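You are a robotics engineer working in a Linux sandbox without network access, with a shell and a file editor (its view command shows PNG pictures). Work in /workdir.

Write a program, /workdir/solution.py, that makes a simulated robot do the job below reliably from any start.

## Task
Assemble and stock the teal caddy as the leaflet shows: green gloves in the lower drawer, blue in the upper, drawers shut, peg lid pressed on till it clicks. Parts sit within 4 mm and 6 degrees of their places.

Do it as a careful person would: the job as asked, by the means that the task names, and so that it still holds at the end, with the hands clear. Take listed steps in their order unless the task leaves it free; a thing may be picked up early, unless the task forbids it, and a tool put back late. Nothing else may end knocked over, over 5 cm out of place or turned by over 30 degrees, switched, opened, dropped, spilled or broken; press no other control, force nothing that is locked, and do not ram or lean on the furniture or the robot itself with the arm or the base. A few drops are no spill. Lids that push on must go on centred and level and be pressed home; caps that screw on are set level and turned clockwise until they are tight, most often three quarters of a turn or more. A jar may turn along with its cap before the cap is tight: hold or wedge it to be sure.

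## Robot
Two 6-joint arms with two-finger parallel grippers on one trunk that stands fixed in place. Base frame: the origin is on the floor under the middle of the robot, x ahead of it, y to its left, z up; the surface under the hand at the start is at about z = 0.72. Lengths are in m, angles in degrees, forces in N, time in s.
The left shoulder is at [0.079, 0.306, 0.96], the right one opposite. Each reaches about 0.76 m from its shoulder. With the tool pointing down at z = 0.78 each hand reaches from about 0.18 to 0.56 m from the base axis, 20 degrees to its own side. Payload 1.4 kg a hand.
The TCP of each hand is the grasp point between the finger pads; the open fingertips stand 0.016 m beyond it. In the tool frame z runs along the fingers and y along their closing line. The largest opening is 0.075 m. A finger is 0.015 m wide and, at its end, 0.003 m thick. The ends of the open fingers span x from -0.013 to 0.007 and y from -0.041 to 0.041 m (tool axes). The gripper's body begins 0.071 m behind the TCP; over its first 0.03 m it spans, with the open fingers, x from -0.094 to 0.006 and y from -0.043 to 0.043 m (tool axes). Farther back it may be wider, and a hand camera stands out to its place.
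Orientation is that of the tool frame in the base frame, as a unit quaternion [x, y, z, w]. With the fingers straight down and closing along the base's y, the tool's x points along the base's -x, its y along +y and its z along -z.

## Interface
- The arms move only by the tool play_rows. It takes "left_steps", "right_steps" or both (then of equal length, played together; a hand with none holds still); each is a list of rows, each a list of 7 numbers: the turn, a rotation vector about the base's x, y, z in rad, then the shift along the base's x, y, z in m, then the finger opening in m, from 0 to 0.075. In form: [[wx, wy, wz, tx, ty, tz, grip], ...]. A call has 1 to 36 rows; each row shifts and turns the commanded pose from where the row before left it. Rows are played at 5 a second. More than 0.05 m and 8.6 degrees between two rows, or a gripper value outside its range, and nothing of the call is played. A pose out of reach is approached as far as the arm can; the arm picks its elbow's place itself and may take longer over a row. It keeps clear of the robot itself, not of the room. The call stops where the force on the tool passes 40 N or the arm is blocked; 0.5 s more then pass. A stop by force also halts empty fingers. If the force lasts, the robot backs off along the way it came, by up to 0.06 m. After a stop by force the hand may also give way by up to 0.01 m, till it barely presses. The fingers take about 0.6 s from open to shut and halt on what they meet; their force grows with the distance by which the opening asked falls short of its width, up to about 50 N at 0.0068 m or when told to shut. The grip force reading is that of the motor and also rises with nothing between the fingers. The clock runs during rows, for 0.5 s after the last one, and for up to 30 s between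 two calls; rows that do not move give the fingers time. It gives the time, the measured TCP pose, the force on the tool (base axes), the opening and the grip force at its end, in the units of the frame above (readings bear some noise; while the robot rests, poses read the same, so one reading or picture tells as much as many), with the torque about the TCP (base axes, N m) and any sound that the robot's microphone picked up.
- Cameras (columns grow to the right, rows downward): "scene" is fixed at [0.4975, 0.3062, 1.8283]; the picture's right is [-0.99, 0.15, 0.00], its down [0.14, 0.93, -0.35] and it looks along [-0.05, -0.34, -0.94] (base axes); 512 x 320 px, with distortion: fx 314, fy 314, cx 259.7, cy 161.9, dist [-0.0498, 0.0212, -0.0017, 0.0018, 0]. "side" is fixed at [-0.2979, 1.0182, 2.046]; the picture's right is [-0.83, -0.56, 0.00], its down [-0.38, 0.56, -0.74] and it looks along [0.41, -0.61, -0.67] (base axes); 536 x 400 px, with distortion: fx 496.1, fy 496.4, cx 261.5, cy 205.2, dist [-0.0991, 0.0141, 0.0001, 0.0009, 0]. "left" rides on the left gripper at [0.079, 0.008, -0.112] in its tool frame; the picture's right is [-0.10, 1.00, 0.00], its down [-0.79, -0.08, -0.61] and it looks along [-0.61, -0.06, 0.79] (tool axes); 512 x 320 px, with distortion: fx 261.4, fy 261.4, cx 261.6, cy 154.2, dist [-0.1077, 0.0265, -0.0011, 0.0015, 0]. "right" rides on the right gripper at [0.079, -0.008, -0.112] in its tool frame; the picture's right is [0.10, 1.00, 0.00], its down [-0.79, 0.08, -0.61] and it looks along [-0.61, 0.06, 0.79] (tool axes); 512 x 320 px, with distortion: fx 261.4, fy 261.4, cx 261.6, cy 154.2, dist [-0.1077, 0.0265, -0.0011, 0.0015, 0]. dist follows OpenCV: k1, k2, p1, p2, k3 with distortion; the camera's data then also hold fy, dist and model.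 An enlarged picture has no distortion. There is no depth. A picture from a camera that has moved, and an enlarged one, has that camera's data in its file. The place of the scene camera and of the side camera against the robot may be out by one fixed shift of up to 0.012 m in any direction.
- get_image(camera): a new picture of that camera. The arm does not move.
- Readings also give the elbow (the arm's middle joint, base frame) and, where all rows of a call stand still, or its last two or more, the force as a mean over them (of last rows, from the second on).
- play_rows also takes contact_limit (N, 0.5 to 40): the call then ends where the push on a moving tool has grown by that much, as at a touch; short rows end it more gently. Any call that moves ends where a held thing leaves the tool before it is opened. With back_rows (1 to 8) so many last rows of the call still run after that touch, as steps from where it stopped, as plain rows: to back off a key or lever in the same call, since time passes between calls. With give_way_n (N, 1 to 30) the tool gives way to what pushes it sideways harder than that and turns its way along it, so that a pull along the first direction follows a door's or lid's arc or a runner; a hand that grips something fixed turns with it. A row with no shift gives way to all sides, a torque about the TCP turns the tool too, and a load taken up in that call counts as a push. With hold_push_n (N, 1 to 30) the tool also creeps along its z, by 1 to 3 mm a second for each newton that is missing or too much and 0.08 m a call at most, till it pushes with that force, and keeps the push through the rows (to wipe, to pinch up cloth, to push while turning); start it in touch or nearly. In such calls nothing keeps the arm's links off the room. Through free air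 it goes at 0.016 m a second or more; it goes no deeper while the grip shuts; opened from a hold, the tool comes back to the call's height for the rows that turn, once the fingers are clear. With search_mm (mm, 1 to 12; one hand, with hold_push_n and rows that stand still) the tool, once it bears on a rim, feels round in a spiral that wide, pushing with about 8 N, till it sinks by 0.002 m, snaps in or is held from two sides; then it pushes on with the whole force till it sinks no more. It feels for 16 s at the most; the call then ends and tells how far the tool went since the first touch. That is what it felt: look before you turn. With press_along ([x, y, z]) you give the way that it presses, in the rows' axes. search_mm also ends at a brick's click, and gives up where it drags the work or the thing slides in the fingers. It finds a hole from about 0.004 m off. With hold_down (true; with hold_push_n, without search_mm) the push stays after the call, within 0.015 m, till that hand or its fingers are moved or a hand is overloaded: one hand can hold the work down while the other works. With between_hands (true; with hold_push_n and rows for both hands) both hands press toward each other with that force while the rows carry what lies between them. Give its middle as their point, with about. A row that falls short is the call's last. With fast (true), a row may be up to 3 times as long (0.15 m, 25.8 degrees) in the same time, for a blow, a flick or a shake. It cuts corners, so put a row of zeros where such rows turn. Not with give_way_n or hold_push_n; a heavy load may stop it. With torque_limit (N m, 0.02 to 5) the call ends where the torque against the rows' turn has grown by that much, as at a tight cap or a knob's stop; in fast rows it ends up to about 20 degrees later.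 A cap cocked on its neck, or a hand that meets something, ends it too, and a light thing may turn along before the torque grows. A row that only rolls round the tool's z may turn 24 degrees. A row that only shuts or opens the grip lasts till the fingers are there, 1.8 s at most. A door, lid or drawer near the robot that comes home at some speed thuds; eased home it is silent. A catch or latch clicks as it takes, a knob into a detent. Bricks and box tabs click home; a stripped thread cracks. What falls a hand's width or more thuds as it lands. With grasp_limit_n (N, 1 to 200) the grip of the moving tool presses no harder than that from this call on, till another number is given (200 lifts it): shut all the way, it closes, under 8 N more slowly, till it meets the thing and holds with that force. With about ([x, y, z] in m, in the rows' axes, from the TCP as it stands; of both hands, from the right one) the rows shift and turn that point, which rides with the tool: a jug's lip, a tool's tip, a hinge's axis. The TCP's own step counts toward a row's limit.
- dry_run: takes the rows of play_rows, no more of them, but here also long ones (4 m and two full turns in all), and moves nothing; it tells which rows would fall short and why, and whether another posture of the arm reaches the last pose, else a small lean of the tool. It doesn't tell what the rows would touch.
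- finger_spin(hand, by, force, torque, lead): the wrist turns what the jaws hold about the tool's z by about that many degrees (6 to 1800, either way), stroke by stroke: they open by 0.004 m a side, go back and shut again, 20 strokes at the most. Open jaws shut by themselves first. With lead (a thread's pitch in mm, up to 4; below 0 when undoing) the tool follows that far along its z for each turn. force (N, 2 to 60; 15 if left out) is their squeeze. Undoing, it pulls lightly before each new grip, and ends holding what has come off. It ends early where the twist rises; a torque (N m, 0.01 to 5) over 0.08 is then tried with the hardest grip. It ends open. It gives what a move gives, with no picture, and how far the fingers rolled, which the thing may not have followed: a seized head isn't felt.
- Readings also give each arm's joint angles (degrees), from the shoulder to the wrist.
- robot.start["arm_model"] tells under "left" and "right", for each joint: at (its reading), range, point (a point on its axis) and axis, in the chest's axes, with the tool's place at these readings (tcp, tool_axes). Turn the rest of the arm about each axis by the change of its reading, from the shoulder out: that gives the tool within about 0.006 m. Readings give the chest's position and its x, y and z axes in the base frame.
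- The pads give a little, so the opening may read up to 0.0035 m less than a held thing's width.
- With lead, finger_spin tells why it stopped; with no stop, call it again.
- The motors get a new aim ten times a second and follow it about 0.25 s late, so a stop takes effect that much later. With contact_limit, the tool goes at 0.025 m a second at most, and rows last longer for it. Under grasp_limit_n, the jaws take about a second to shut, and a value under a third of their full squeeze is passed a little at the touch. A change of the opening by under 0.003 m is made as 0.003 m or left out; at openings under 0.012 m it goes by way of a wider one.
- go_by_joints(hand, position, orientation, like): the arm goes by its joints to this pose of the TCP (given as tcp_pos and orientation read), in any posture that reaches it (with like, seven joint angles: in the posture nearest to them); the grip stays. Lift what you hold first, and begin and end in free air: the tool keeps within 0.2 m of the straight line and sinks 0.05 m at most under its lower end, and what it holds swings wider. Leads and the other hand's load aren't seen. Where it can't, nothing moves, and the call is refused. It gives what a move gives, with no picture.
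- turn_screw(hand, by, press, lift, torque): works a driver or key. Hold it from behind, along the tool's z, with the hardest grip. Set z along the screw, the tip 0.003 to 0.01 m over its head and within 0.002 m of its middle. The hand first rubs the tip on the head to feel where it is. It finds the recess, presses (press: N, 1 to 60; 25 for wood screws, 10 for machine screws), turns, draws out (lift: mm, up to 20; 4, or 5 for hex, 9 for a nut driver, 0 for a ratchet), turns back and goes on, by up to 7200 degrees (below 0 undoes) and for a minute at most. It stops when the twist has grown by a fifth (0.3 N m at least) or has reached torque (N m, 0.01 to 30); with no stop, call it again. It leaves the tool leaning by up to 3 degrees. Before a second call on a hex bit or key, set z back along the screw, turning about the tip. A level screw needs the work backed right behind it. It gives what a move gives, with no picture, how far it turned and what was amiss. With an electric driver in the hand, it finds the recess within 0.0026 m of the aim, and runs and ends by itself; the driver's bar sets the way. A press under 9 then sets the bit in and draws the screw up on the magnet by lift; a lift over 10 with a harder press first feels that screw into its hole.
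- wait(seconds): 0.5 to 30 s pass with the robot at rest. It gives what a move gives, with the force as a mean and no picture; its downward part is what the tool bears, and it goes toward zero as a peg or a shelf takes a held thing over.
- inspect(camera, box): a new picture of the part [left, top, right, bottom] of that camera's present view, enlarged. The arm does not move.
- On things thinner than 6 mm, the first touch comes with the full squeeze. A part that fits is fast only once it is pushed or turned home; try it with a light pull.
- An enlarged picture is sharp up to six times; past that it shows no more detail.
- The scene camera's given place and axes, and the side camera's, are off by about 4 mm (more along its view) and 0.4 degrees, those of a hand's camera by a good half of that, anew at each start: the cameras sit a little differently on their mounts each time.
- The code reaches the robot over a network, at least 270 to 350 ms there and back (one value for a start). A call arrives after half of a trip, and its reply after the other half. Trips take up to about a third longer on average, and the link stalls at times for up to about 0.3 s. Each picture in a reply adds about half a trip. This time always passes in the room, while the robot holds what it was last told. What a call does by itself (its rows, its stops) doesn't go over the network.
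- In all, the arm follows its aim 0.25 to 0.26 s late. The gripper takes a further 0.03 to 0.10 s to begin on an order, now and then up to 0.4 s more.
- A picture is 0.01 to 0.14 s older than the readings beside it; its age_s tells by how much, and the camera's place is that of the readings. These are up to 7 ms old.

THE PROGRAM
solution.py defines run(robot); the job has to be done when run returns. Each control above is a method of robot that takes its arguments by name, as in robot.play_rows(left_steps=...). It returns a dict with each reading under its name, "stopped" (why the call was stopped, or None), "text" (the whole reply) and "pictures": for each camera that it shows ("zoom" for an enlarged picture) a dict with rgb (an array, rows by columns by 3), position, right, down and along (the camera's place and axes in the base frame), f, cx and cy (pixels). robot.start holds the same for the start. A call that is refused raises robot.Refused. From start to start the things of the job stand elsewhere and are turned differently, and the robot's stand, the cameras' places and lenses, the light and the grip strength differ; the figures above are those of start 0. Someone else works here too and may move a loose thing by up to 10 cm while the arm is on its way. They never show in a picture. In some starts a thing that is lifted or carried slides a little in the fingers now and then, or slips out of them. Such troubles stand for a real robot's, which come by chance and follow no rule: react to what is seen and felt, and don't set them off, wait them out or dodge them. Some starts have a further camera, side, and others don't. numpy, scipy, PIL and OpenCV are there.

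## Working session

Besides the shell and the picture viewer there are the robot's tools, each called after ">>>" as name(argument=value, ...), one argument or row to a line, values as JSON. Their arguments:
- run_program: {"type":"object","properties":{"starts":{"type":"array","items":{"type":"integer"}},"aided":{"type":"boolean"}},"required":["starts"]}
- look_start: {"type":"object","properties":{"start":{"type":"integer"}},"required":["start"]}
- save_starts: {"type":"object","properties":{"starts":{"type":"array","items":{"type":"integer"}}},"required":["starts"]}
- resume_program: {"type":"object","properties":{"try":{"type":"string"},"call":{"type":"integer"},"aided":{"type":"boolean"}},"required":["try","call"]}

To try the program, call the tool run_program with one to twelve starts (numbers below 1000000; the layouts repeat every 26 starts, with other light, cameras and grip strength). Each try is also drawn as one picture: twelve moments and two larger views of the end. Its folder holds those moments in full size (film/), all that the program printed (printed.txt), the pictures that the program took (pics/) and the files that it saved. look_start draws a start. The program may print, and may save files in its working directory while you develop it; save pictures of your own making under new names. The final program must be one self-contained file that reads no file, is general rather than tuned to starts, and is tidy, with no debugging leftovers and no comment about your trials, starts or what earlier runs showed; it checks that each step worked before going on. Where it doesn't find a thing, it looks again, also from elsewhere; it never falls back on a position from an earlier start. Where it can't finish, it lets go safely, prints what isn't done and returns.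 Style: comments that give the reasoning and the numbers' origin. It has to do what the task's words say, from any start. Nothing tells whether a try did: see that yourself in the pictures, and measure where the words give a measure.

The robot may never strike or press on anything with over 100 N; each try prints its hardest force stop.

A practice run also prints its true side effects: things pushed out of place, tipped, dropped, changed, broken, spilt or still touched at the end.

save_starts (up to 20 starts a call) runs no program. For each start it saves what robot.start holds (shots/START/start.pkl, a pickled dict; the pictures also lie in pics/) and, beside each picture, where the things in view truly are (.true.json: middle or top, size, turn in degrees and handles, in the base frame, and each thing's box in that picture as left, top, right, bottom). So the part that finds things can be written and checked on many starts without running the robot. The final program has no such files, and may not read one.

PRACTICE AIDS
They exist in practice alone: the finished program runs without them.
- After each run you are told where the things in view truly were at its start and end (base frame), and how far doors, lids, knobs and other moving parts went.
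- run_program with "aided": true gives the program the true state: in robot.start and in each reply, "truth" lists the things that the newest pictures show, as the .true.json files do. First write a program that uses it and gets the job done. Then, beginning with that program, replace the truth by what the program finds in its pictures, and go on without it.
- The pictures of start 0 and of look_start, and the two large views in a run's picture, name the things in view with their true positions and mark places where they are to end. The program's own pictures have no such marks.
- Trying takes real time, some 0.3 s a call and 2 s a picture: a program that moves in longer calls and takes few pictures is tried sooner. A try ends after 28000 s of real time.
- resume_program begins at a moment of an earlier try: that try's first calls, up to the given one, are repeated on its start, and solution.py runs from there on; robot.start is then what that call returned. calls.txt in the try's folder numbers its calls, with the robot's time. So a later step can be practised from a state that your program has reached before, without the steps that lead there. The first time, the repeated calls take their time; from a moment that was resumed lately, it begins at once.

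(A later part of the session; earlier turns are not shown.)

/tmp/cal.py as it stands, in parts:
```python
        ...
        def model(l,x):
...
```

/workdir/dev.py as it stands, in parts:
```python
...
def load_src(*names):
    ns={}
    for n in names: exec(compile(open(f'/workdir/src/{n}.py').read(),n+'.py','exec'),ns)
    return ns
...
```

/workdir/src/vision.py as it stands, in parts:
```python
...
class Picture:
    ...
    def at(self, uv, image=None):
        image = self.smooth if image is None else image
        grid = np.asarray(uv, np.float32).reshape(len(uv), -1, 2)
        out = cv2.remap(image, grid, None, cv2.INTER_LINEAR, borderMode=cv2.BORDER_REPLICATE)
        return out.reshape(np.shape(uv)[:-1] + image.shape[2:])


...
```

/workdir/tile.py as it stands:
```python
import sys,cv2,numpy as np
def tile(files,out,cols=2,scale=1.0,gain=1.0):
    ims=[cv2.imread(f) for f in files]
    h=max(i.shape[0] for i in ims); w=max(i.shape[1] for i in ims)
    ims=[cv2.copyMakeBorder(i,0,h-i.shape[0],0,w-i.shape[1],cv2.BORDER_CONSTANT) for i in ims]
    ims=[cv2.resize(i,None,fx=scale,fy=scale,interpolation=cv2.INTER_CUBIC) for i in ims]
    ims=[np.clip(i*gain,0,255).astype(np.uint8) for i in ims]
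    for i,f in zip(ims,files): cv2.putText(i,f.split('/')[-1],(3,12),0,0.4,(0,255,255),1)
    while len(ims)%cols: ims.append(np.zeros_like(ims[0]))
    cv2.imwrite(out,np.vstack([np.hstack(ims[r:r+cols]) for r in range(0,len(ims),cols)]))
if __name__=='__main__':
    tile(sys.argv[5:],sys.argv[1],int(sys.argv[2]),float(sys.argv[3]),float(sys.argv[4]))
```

```bash
cd /workdir; python3 tile.py v/a.png 2 1.5 1.3 runs/009_start14/pics/004_zoom.png runs/003_start2/pics/005_zoom.png runs/003_start2/pics/004_zoom.png runs/003_start2/pics/003_zoom.png 2>&1 | tail -1; ls runs/003_start2/pics runs/009_start14/pics | head -40; python3 tile.py v/b.png 4 0.9 1.3 runs/006_start12/pics/0{03_right,08_right,12_right,15_right,19_right,22_right,26_right,29_right,38_left,42_left,46_left,50_left,54_left,58_left,61_left}.png
```

```text
runs/003_start2/pics:
000_left.json
000_left.png
000_right.json
000_right.png
000_scene.json
000_scene.png
000_side.json
000_side.png
001_zoom.json
001_zoom.png
002_zoom.json
002_zoom.png
003_zoom.json
003_zoom.png
004_zoom.json
004_zoom.png
005_zoom.json
005_zoom.png
006_zoom.json
006_zoom.png

runs/009_start14/pics:
000_left.json
000_left.png
000_right.json
000_right.png
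000_scene.json
000_scene.png
000_side.json
000_side.png
003_right.json
003_right.png
004_zoom.json
004_zoom.png
006_zoom.json
006_zoom.png
008_right.json
008_right.png
010_right.json
```

View /workdir/v/a.png

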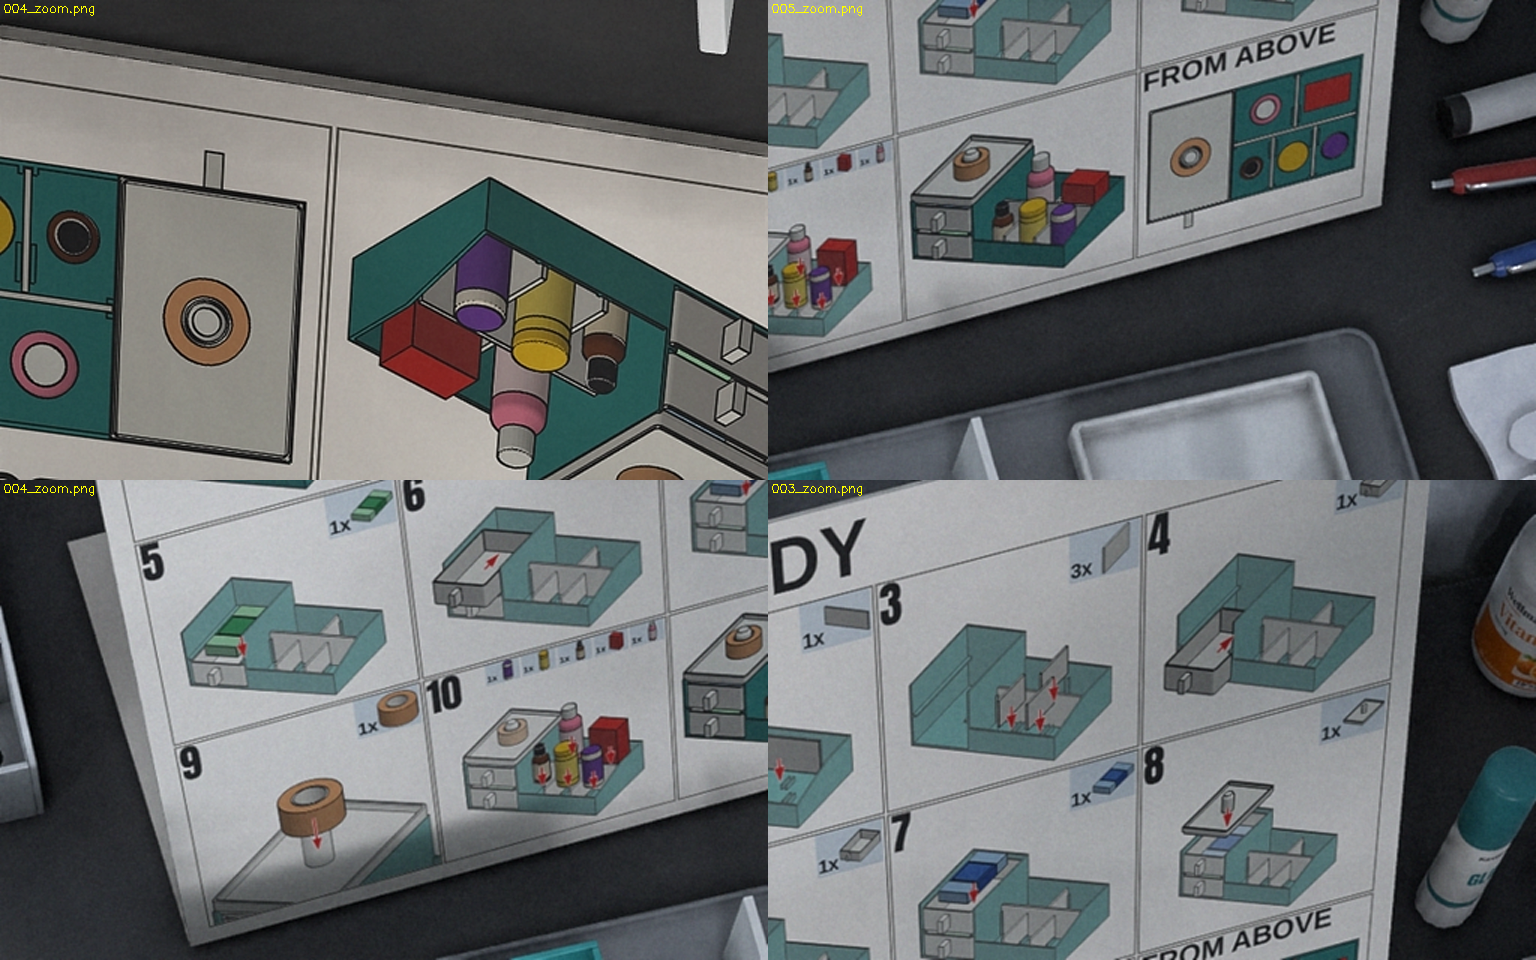

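View /workdir/v/b.png

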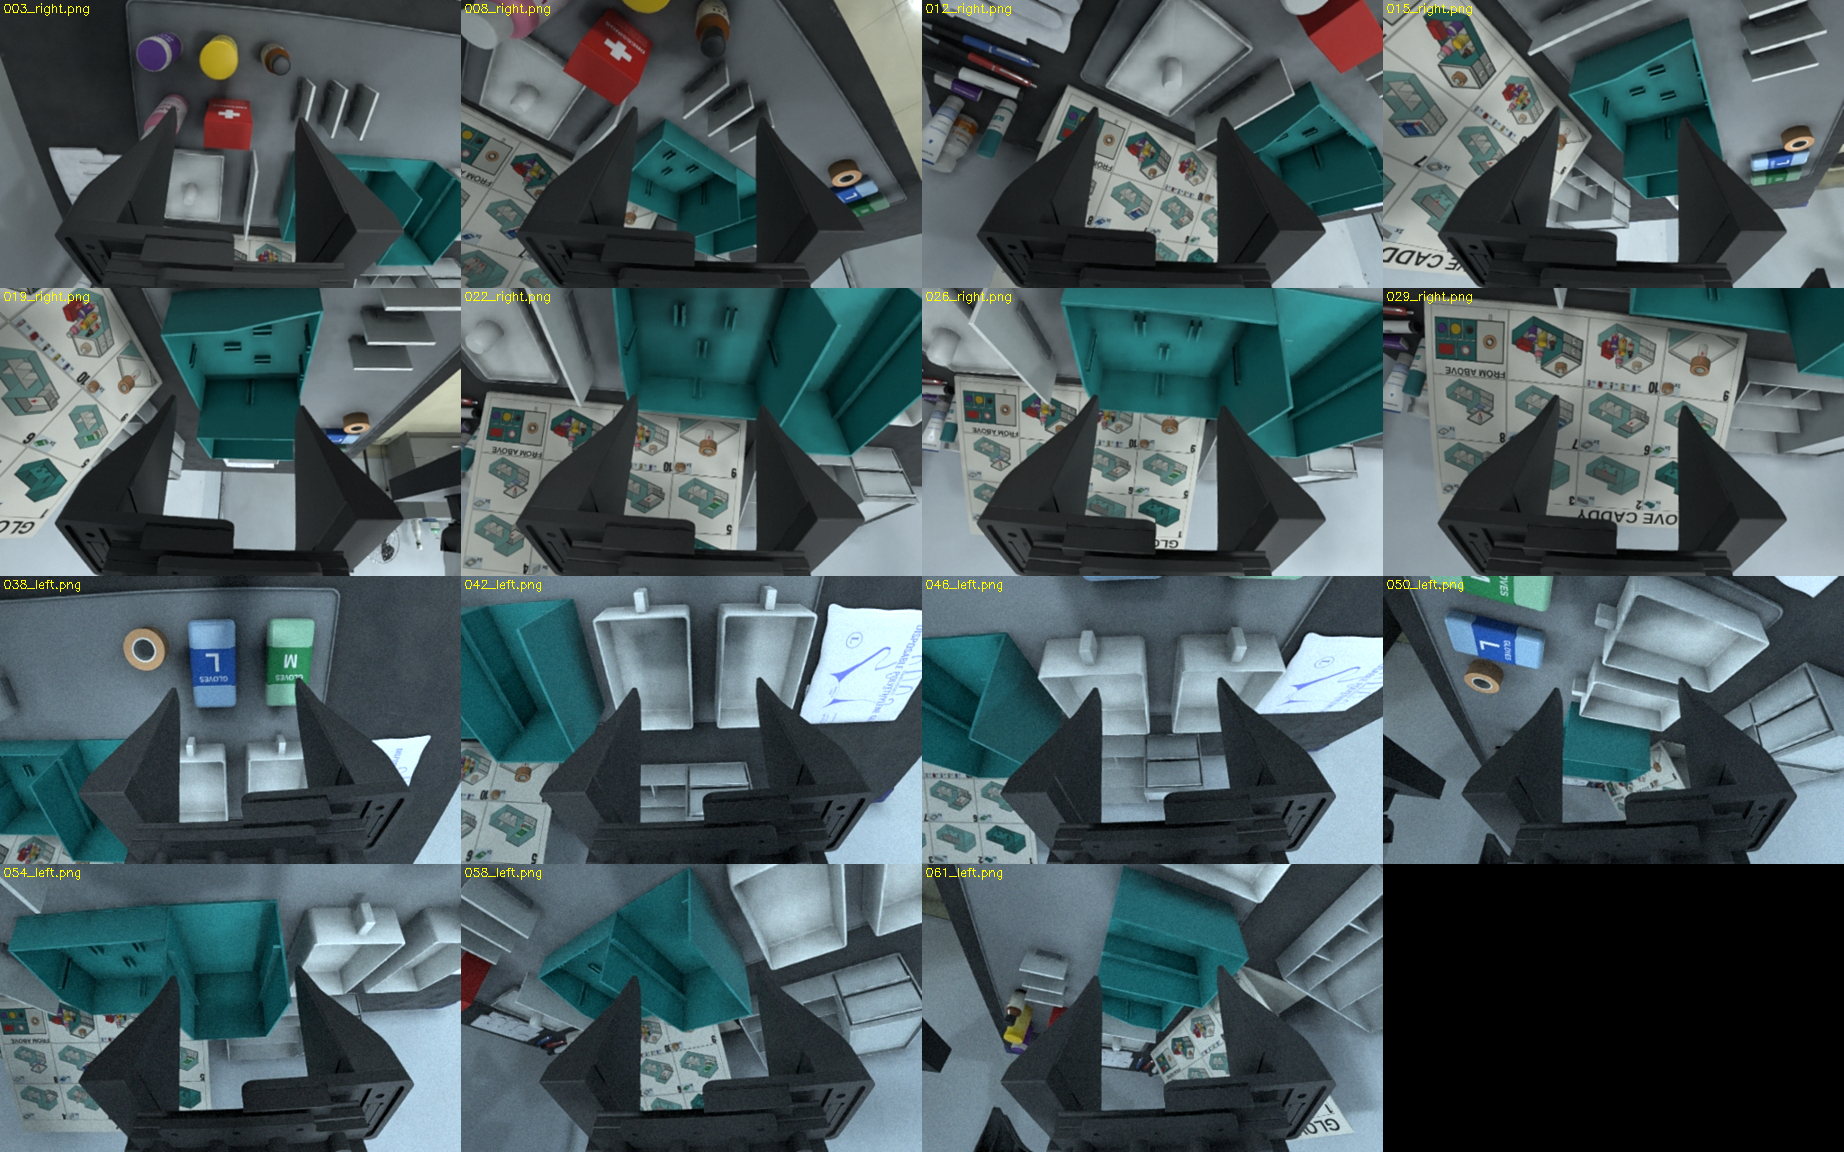

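```bash
cd /workdir; python3 tile.py v/a.png 3 1.2 1.3 runs/006_start12/pics/0{04,05,39,40,51,09}_zoom.png; ls runs/007_start12/pics runs/005_start10/pics runs/004_start0/pics | grep png | tr '\n' ' '; python3 tile.py v/b.png 4 0.9 1.3 shots/{1,2,3,5,6,7,10,13,18,22,24,25}/pics/000_scene.png
```

```text
000_left.png 000_right.png 000_scene.png 000_side.png 001_zoom.png 002_zoom.png 003_zoom.png 004_zoom.png 000_left.png 000_right.png 000_scene.png 000_side.png 050_right.png 052_right.png 055_right.png 000_left.png 000_right.png 000_scene.png 000_side.png 005_right.png 007_right.png 008_scene.png 013_scene.png 019_right.png 021_right.png 024_scene.png 026_scene.png 028_left.png 029_zoom.png 032_left.png 033_zoom.png 034_scene.png 035_zoom.png 036_zoom.png 
```

View /workdir/v/a.png

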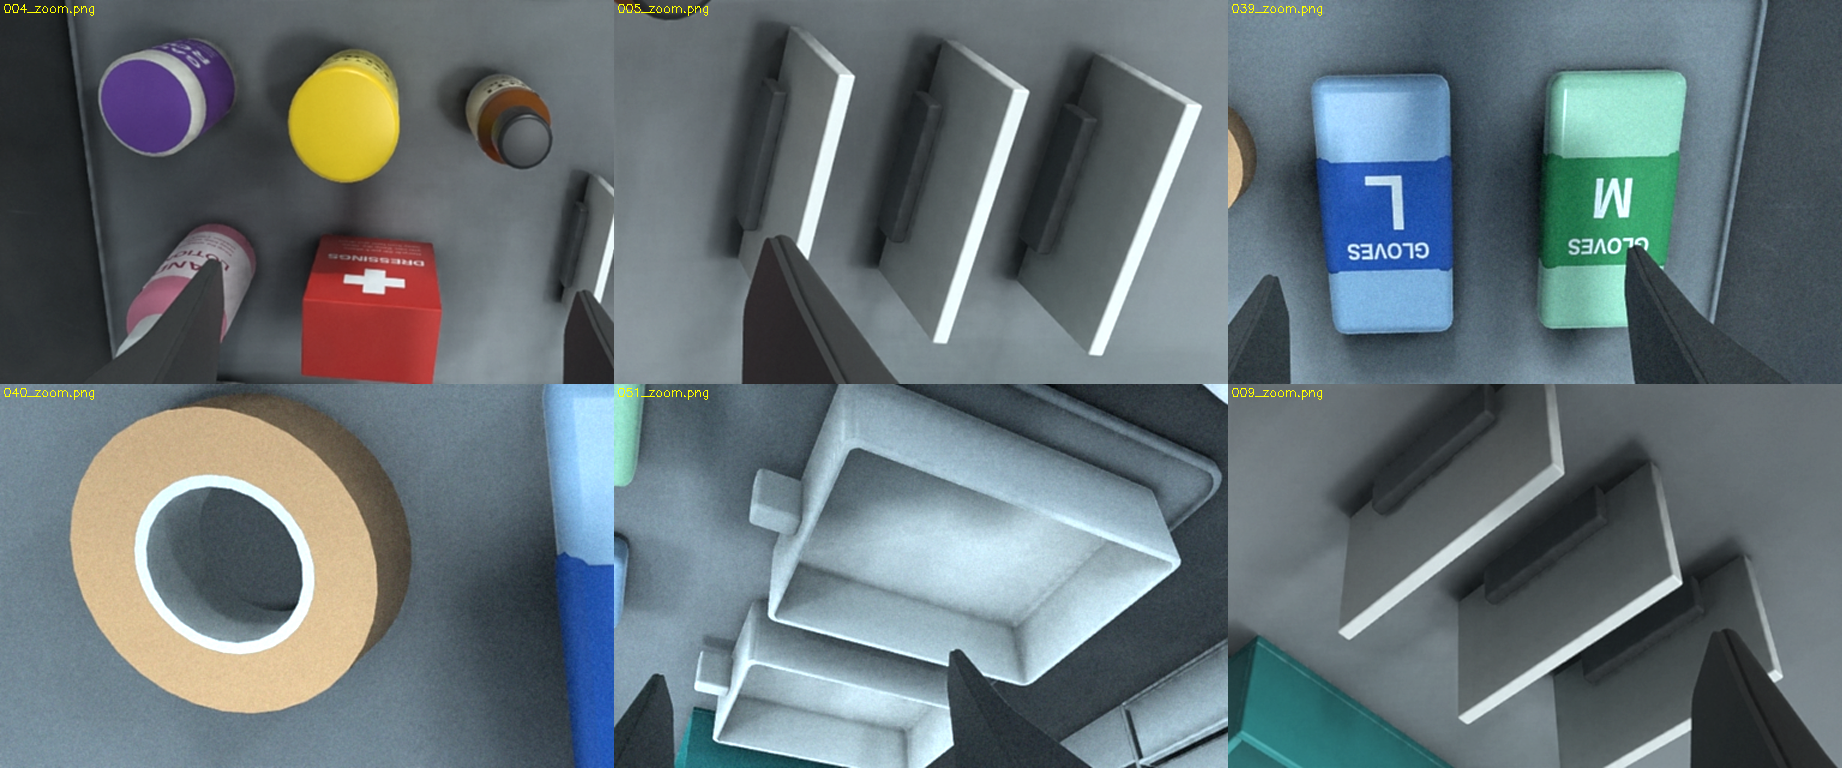

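View /workdir/v/b.png

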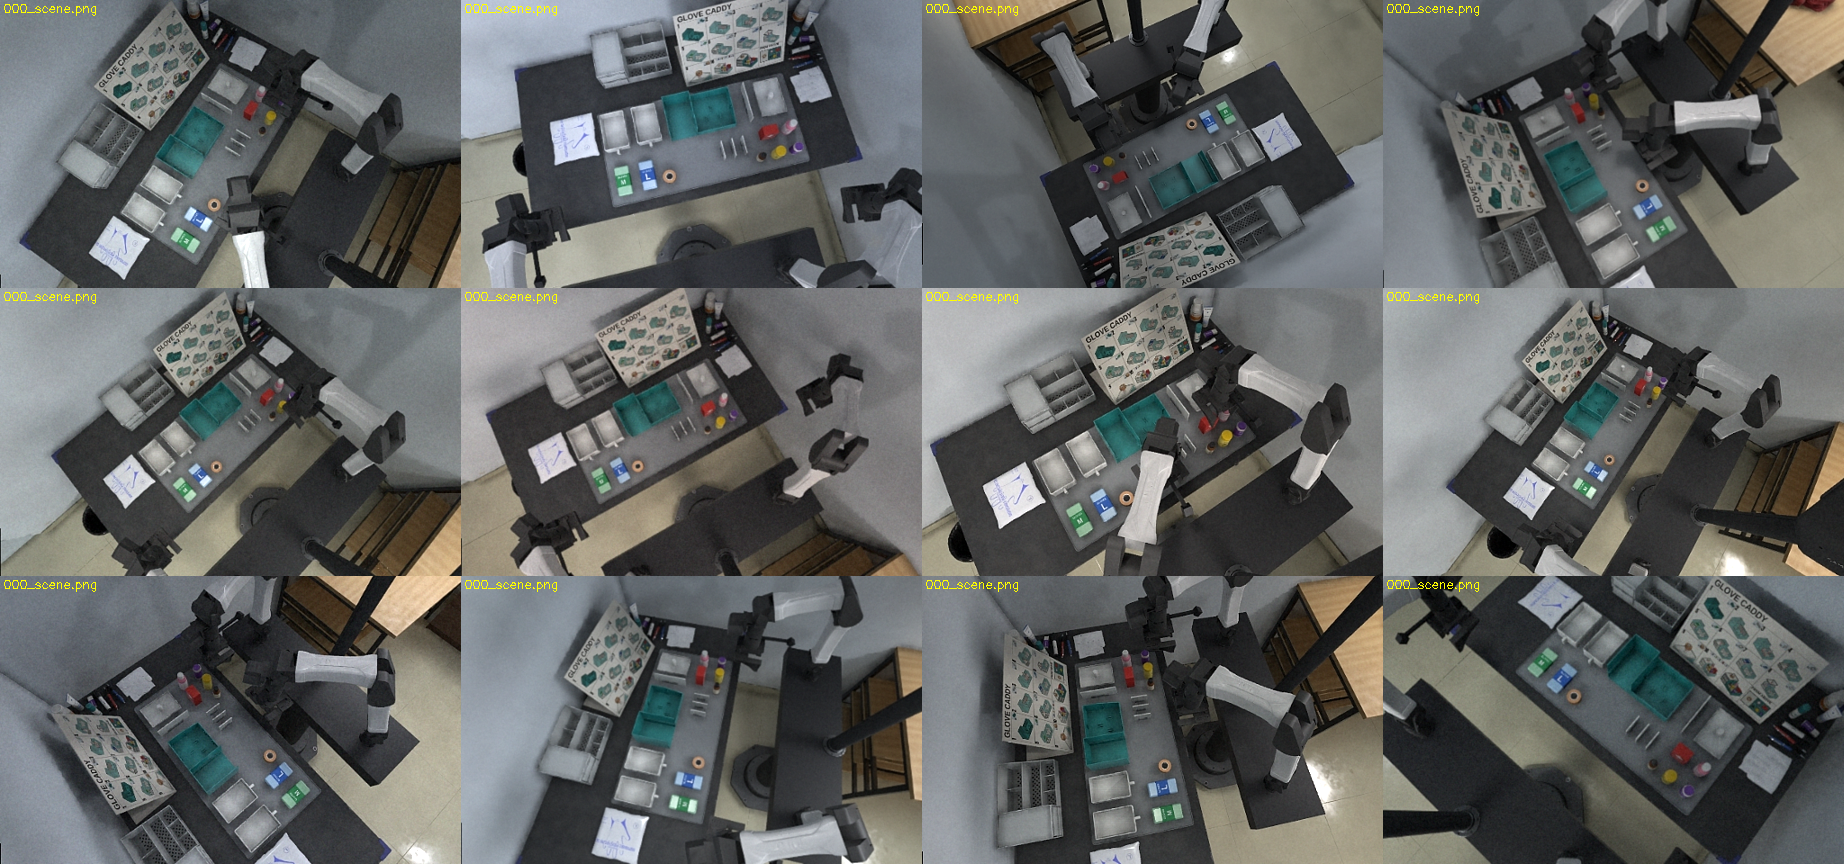

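```bash
cd /workdir; mkdir -p old; cp src/kin.py old/kin_old.py; cp src/vision.py old/vision_old.py
cat > src/kin.py <<'EOF'
"""Assembles and stocks the teal caddy, in the order of its leaflet.

The arms are soft and their readings are degrees off, while the parts fit with half a millimetre to spare.
So everything rests on pictures: each thing has a solid model whose edges are fitted to them, and one
Gaussian belief holds the places of the things together with the errors of the arms and the cameras.
Shapes are given in mm and all else in m; the shapes were measured in enlarged pictures.
"""
import itertools
import math

import cv2
import numpy as np
from scipy.spatial.transform import Rotation


# ---------------------------------------------------------------- rigid motions and the arm's geometry

def rot(v):
    return cv2.Rodrigues(np.asarray(v, float).reshape(3, 1))[0]


def rotvec(R):
    return Rotation.from_matrix(R).as_rotvec()


def pose(R=None, p=(0, 0, 0)):
    T = np.eye(4)
    if R is not None:
        T[:3, :3] = R
    T[:3, 3] = p
    return T


def shift(x, y, z):
    """A pure shift, given in mm."""
    return pose(None, (x / 1000, y / 1000, z / 1000))


def turn(x=0.0, y=0.0, z=0.0):
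    """A pure turn, given as a rotation vector in degrees."""
    return pose(rot(np.radians([x, y, z])))


def inv(T):
    return pose(T[:3, :3].T, -T[:3, :3].T @ T[:3, 3])


def apply(T, X):
    return np.asarray(X, float) @ T[:3, :3].T + T[:3, 3]


def nudged(T, twist):
    return T @ pose(rot(twist[3:]), twist[:3])


def twist_between(A, B):
    """The shift and turn, in A's axes, that take A to B."""
    D = inv(A) @ B
    return np.r_[D[:3, 3], rotvec(D[:3, :3])]


def apart(A, B):
    """How far two poses are from each other, in mm and degrees."""
    twist = twist_between(A, B)
    return 1000 * np.linalg.norm(twist[:3]), math.degrees(np.linalg.norm(twist[3:]))


def adjoint(T):
    """Takes a twist in T's own axes to one about the base's origin."""
    A = np.zeros((6, 6))
    A[:3, :3] = A[3:, 3:] = T[:3, :3]
    A[:3, 3:] = np.cross(T[:3, 3], T[:3, :3].T).T
    return A


def heading(T):
    return math.degrees(math.atan2(T[1, 0], T[0, 0]))


def aim(azimuth, tilt, roll=0.0):
    """The tool leaning by tilt from straight down, its fingers pointing toward azimuth and its camera behind."""
    return turn(z=azimuth) @ turn(y=180 - tilt) @ turn(z=roll)


def angle_about(axis, a, b):
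    """The signed angles from a to b, seen along the axis."""
    dot = lambda u, v: (u * v).sum(-1)
    return np.arctan2(dot(axis, np.cross(a, b)), dot(a, b) - dot(a, axis) * dot(b, axis))


def spun(axis, angle, v):
    """The vectors v turned about the axis by these angles."""
    c, s = np.cos(angle)[:, None], np.sin(angle)[:, None]
    return v * c + np.cross(axis, v) * s + axis * (axis * v).sum(-1, keepdims=True) * (1 - c)


class Chain:
    """An arm as its model tells it: a swivel, three joints in one plane and a wrist whose two axes meet."""

    USED = [0, 1, 3, 4, 5, 6]

    def __init__(self, model, chest):
        take = lambda key: np.array(model[key], float)[self.USED]
        self.at, self.range = np.radians(take('at')), np.radians(take('range'))
        self.point = apply(chest, take('point'))
        axis = take('axis') @ chest[:3, :3].T
        self.axis = axis / np.linalg.norm(axis, axis=1)[:, None]
        self.tool = chest @ pose(Rotation.from_matrix(np.array(model['tool_axes']).T).as_matrix(), model['tcp'])

    def forward(self, q):
        return self.links(q)[0]

    def links(self, q):
        """The tool's pose, and a point on each joint's axis with its direction."""
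        T = np.eye(4)
        points, axes = np.empty((6, 3)), np.empty((6, 3))
        for i in range(6):
            points[i], axes[i] = apply(T, self.point[i]), T[:3, :3] @ self.axis[i]
            R = rot(self.axis[i] * (q[i] - self.at[i]))
            T = T @ pose(R, self.point[i] - R @ self.point[i])
        return T @ self.tool, points, axes

    def inverse(self, goals):
        """Joint angles for tool poses, elbow up, and the elbow's bend from straight (below 0: out of reach)."""
        P, A, n = self.point, self.axis, self.axis[1]
        G = np.reshape(goals, (-1, 4, 4)) @ inv(self.tool)
        R = G[:, :3, :3]
        rest = P[5] + A[5] * (A[5] @ (P[4] - P[5]))
        wrist = R @ rest + G[:, :3, 3] - P[0]
        swivel = angle_about(A[0], np.cross(n, [0, 0, 1.0]), wrist)
        wrist, along, across = (spun(A[0], -swivel, v) for v in (wrist, R @ A[5], R @ A[4]))
        hinge = np.cross(n, along) * np.sign(A[4] @ np.cross(n, A[5]))
        hinge /= np.maximum(np.linalg.norm(hinge, axis=1), 1e-9)[:, None]
        pitch = angle_about(n, A[4], hinge)
        span = P[0] + wrist - spun(n, pitch, rest - P[3]) - P[1]
        upper, fore = P[2] - P[1], P[3] - P[2]
        cosine = ((span ** 2).sum(1) - upper @ upper - fore @ fore) / (2 * math.sqrt((upper @ upper) * (fore @ fore)))
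        bend = np.arccos(np.clip(cosine, -1, 1))
        elbow = bend - angle_about(n, upper, fore)
        shoulder = angle_about(n, upper + spun(n, elbow, fore), span)
        q = self.at + np.c_[swivel, shoulder, elbow, pitch - shoulder - elbow,
                            angle_about(hinge, spun(n, pitch, A[5]), along), angle_about(along, hinge, across)]
        middle = self.range.mean(1)
        return (q - middle + math.pi) % (2 * math.pi) - math.pi + middle, bend - np.maximum(cosine - 1, 0)
EOF
cat > /tmp/t1.py <<'EOF'
import sys; sys.path.insert(0,'/workdir')
from dev import *
ns=load_src('kin'); globals().update(ns)
for s in (0,7,12):
  d=pickle.load(open(f'/workdir/shots/{s}/start.pkl','rb'))
  for h in ('left','right'):
    c=Chain(d['arm_model'][h],pose(None,d['chest position']))
    rng=np.random.default_rng(0)
    Q=np.radians(rng.uniform([-60,0,30,-80,20,-110],[60,80,130,80,160,110],(300,6)))
    T=np.array([c.forward(q) for q in Q]); t=time.time(); q,b=c.inverse(T)
    e=np.abs(np.degrees(q-Q)).max(1); 
    print(h,np.percentile(e,[50,90,99]),np.percentile([apart(c.forward(a),t_)[0] for a,t_ in zip(q,T)],[50,90,100]))
for s in range(26):
  d=pickle.load(open(f'/workdir/shots/{s}/start.pkl','rb')); print(s,d['left_tcp_pos'],d['right_tcp_pos'],d['chest position'],np.array(d['chest axes']).ravel()[[0,4,8]], np.array(d['pictures']['scene']['position']), d['right_orientation'])
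d=pickle.load(open(f'/workdir/shots/10/start.pkl','rb')); p=d['pictures']['scene']
def back(u,v,z):
    x=cv2.undistortPoints(np.array([[[u,v]]],float),np.array([[p['f'],0,p['cx']],[0,p['fy'],p['cy']],[0,0,1]]),np.array(p['dist'],float)).ravel()
    r=x[0]*np.array(p['right'])+x[1]*np.array(p['down'])+p['along']; return p['position']+r*(z-p['position'][2])/r[2]
print(back((1303-922)/.9,(420-288)/.9,.72),back((932-922)/.9,(445-288)/.9,.72))
EOF
python3 /tmp/t1.py
```

```text
left [0.01 0.01 0.03] [0.02 0.03 0.04]
right [0.01 0.04 0.08] [0.06 0.08 0.08]
left [0.   0.01 0.01] [0.01 0.01 0.01]
right [0.01 0.03 0.05] [0.05 0.06 0.06]
left [0.01 0.02 0.05] [0.03 0.05 0.06]
right [0.01 0.02 0.04] [0.03 0.04 0.05]
0 [0.3016, 0.3952, 0.9595] [0.3078, -0.2441, 0.991] [-0.0, 0.0001, 0.96] [1. 1. 1.] [0.5  0.31 1.83] [0.001, 1.0, 0.001, -0.007]
1 [0.273, 0.0133, 0.9856] [0.3441, -0.3788, 0.9607] [0.0001, -0.0001, 0.96] [1. 1. 1.] [ 0.35 -0.01  1.8 ] [-0.003, 1.0, 0.002, -0.001]
2 [0.3118, 0.3626, 0.9593] [0.1729, -0.5318, 0.9626] [-0.0002, 0.0, 0.9601] [1. 1. 1.] [ 0.3  -0.07  1.89] [0.001, 1.0, -0.005, -0.001]
3 [0.2736, 0.0043, 0.9616] [0.294, -0.2992, 0.9837] [0.0003, 0.0002, 0.96] [1. 1. 1.] [ 0.6  -0.24  1.8 ] [-0.002, 1.0, 0.001, 0.005]
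4 [0.2719, -0.0008, 0.9625] [0.3228, -0.3136, 0.9992] [-0.0, -0.0001, 0.96] [1. 1. 1.] [0.18 0.14 2.12] [-0.003, 1.0, 0.002, 0.0]
5 [0.3216, 0.093, 0.9606] [0.3343, -0.2112, 0.9612] [-0.0002, -0.0002, 0.96] [1. 1. 1.] [0.6  0.3  1.76] [0.002, 1.0, 0.002, 0.001]
6 [0.3081, 0.3828, 0.9582] [0.3141, -0.3222, 0.9612] [-0.0, 0.0001, 0.9601] [1. 1. 1.] [0.32 0.08 1.85] [-0.003, 1.0, 0.003, 0.004]
7 [0.2901, 0.4231, 0.9585] [0.2786, -0.5732, 0.9617] [0.0001, -0.0001, 0.9601] [1. 1. 1.] [ 0.27 -0.03  1.88] [0.001, 1.0, -0.007, -0.002]
8 [0.3232, 0.0837, 0.9616] [0.2282, -0.5016, 0.9605] [-0.0002, 0.0, 0.96] [1. 1. 1.] [0.27 0.12 1.83] [0.0, 1.0, -0.004, 0.0]
9 [0.2912, 0.4163, 0.9613] [0.2739, -0.5759, 0.9619] [-0.0001, -0.0, 0.9601] [1. 1. 1.] [ 0.21 -0.08  1.84] [0.0, 1.0, -0.006, 0.0]
10 [0.2704, 0.0379, 0.9617] [0.3669, -0.2246, 0.9607] [-0.0001, -0.0001, 0.96] [1. 1. 1.] [0.15 0.17 1.79] [0.001, 1.0, 0.001, -0.003]
11 [0.3086, 0.3741, 0.9595] [0.2927, -0.264, 1.0043] [-0.0, -0.0001, 0.9601] [1. 1. 1.] [0.5  0.24 1.84] [0.001, 1.0, 0.003, -0.001]
12 [0.2689, 0.0488, 0.9616] [0.3338, -0.2102, 0.9859] [-0.0001, -0.0, 0.96] [1. 1. 1.] [0.23 0.07 1.8 ] [0.001, 1.0, 0.002, -0.001]
13 [0.3145, 0.3528, 0.9615] [0.2543, -0.3638, 0.9611] [0.0001, 0.0003, 0.9599] [1. 1. 1.] [0.27 0.14 1.82] [-0.002, 1.0, 0.001, 0.0]
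14 [0.3221, 0.0853, 0.9616] [0.3341, -0.2103, 0.961] [-0.0001, -0.0001, 0.96] [1. 1. 1.] [0.22 0.18 1.79] [0.001, 1.0, 0.002, -0.001]
15 [0.3023, 0.3953, 0.9589] [0.2999, -0.2562, 1.0225] [-0.0, 0.0001, 0.9599] [1. 1. 1.] [0.2  0.17 1.8 ] [0.001, 1.0, 0.003, 0.0]
16 [0.2927, 0.4143, 0.9678] [0.3214, -0.2278, 1.0097] [0.0001, -0.0, 0.9601] [1. 1. 1.] [0.26 0.29 1.79] [0.0, 1.0, 0.003, -0.002]
17 [0.3054, 0.382, 0.959] [0.2839, -0.2741, 0.9998] [-0.0001, -0.0, 0.9599] [1. 1. 1.] [ 0.38 -0.17  1.83] [0.001, 1.0, 0.003, 0.001]
18 [0.2716, 0.0049, 0.9663] [0.2774, -0.2808, 0.9611] [-0.0002, 0.0001, 0.9602] [1. 1. 1.] [0.63 0.21 1.78] [0.001, 1.0, 0.002, 0.001]
19 [0.3069, 0.3823, 0.9597] [0.2302, -0.6043, 0.9617] [-0.0002, 0.0001, 0.96] [1. 1. 1.] [ 0.65 -0.16  1.93] [0.001, 1.0, -0.005, -0.002]
20 [0.2719, 0.0314, 0.9618] [0.3104, -0.2434, 0.9612] [-0.0, -0.0, 0.9599] [1. 1. 1.] [0.52 0.08 1.83] [0.001, 1.0, 0.003, -0.001]
21 [0.2665, 0.0627, 0.961] [0.3332, -0.2928, 1.007] [0.0001, -0.0001, 0.96] [1. 1. 1.] [0.25 0.17 1.81] [0.001, 1.0, 0.002, 0.002]
22 [0.2871, 0.4202, 0.9584] [0.3085, -0.2451, 0.9611] [-0.0001, -0.0001, 0.9601] [1. 1. 1.] [0.43 0.37 1.76] [0.0, 1.0, 0.003, -0.001]
23 [0.3226, 0.0834, 0.9617] [0.2282, -0.5024, 0.9605] [-0.0, 0.0001, 0.96] [1. 1. 1.] [ 0.64 -0.09  1.87] [0.001, 1.0, -0.006, 0.001]
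24 [0.2712, 0.0321, 0.9613] [0.3132, -0.2415, 0.9846] [-0.0001, 0.0001, 0.96] [1. 1. 1.] [0.49 0.34 1.76] [0.0, 1.0, 0.003, 0.003]
25 [0.3049, 0.3803, 0.9597] [0.1901, -0.5251, 1.0049] [-0.0, -0.0, 0.96] [1. 1. 1.] [ 0.25 -0.31  1.85] [0.001, 1.0, -0.007, -0.002]
[ 0.26 -0.6   0.72] [0.96 0.69 0.72]
```

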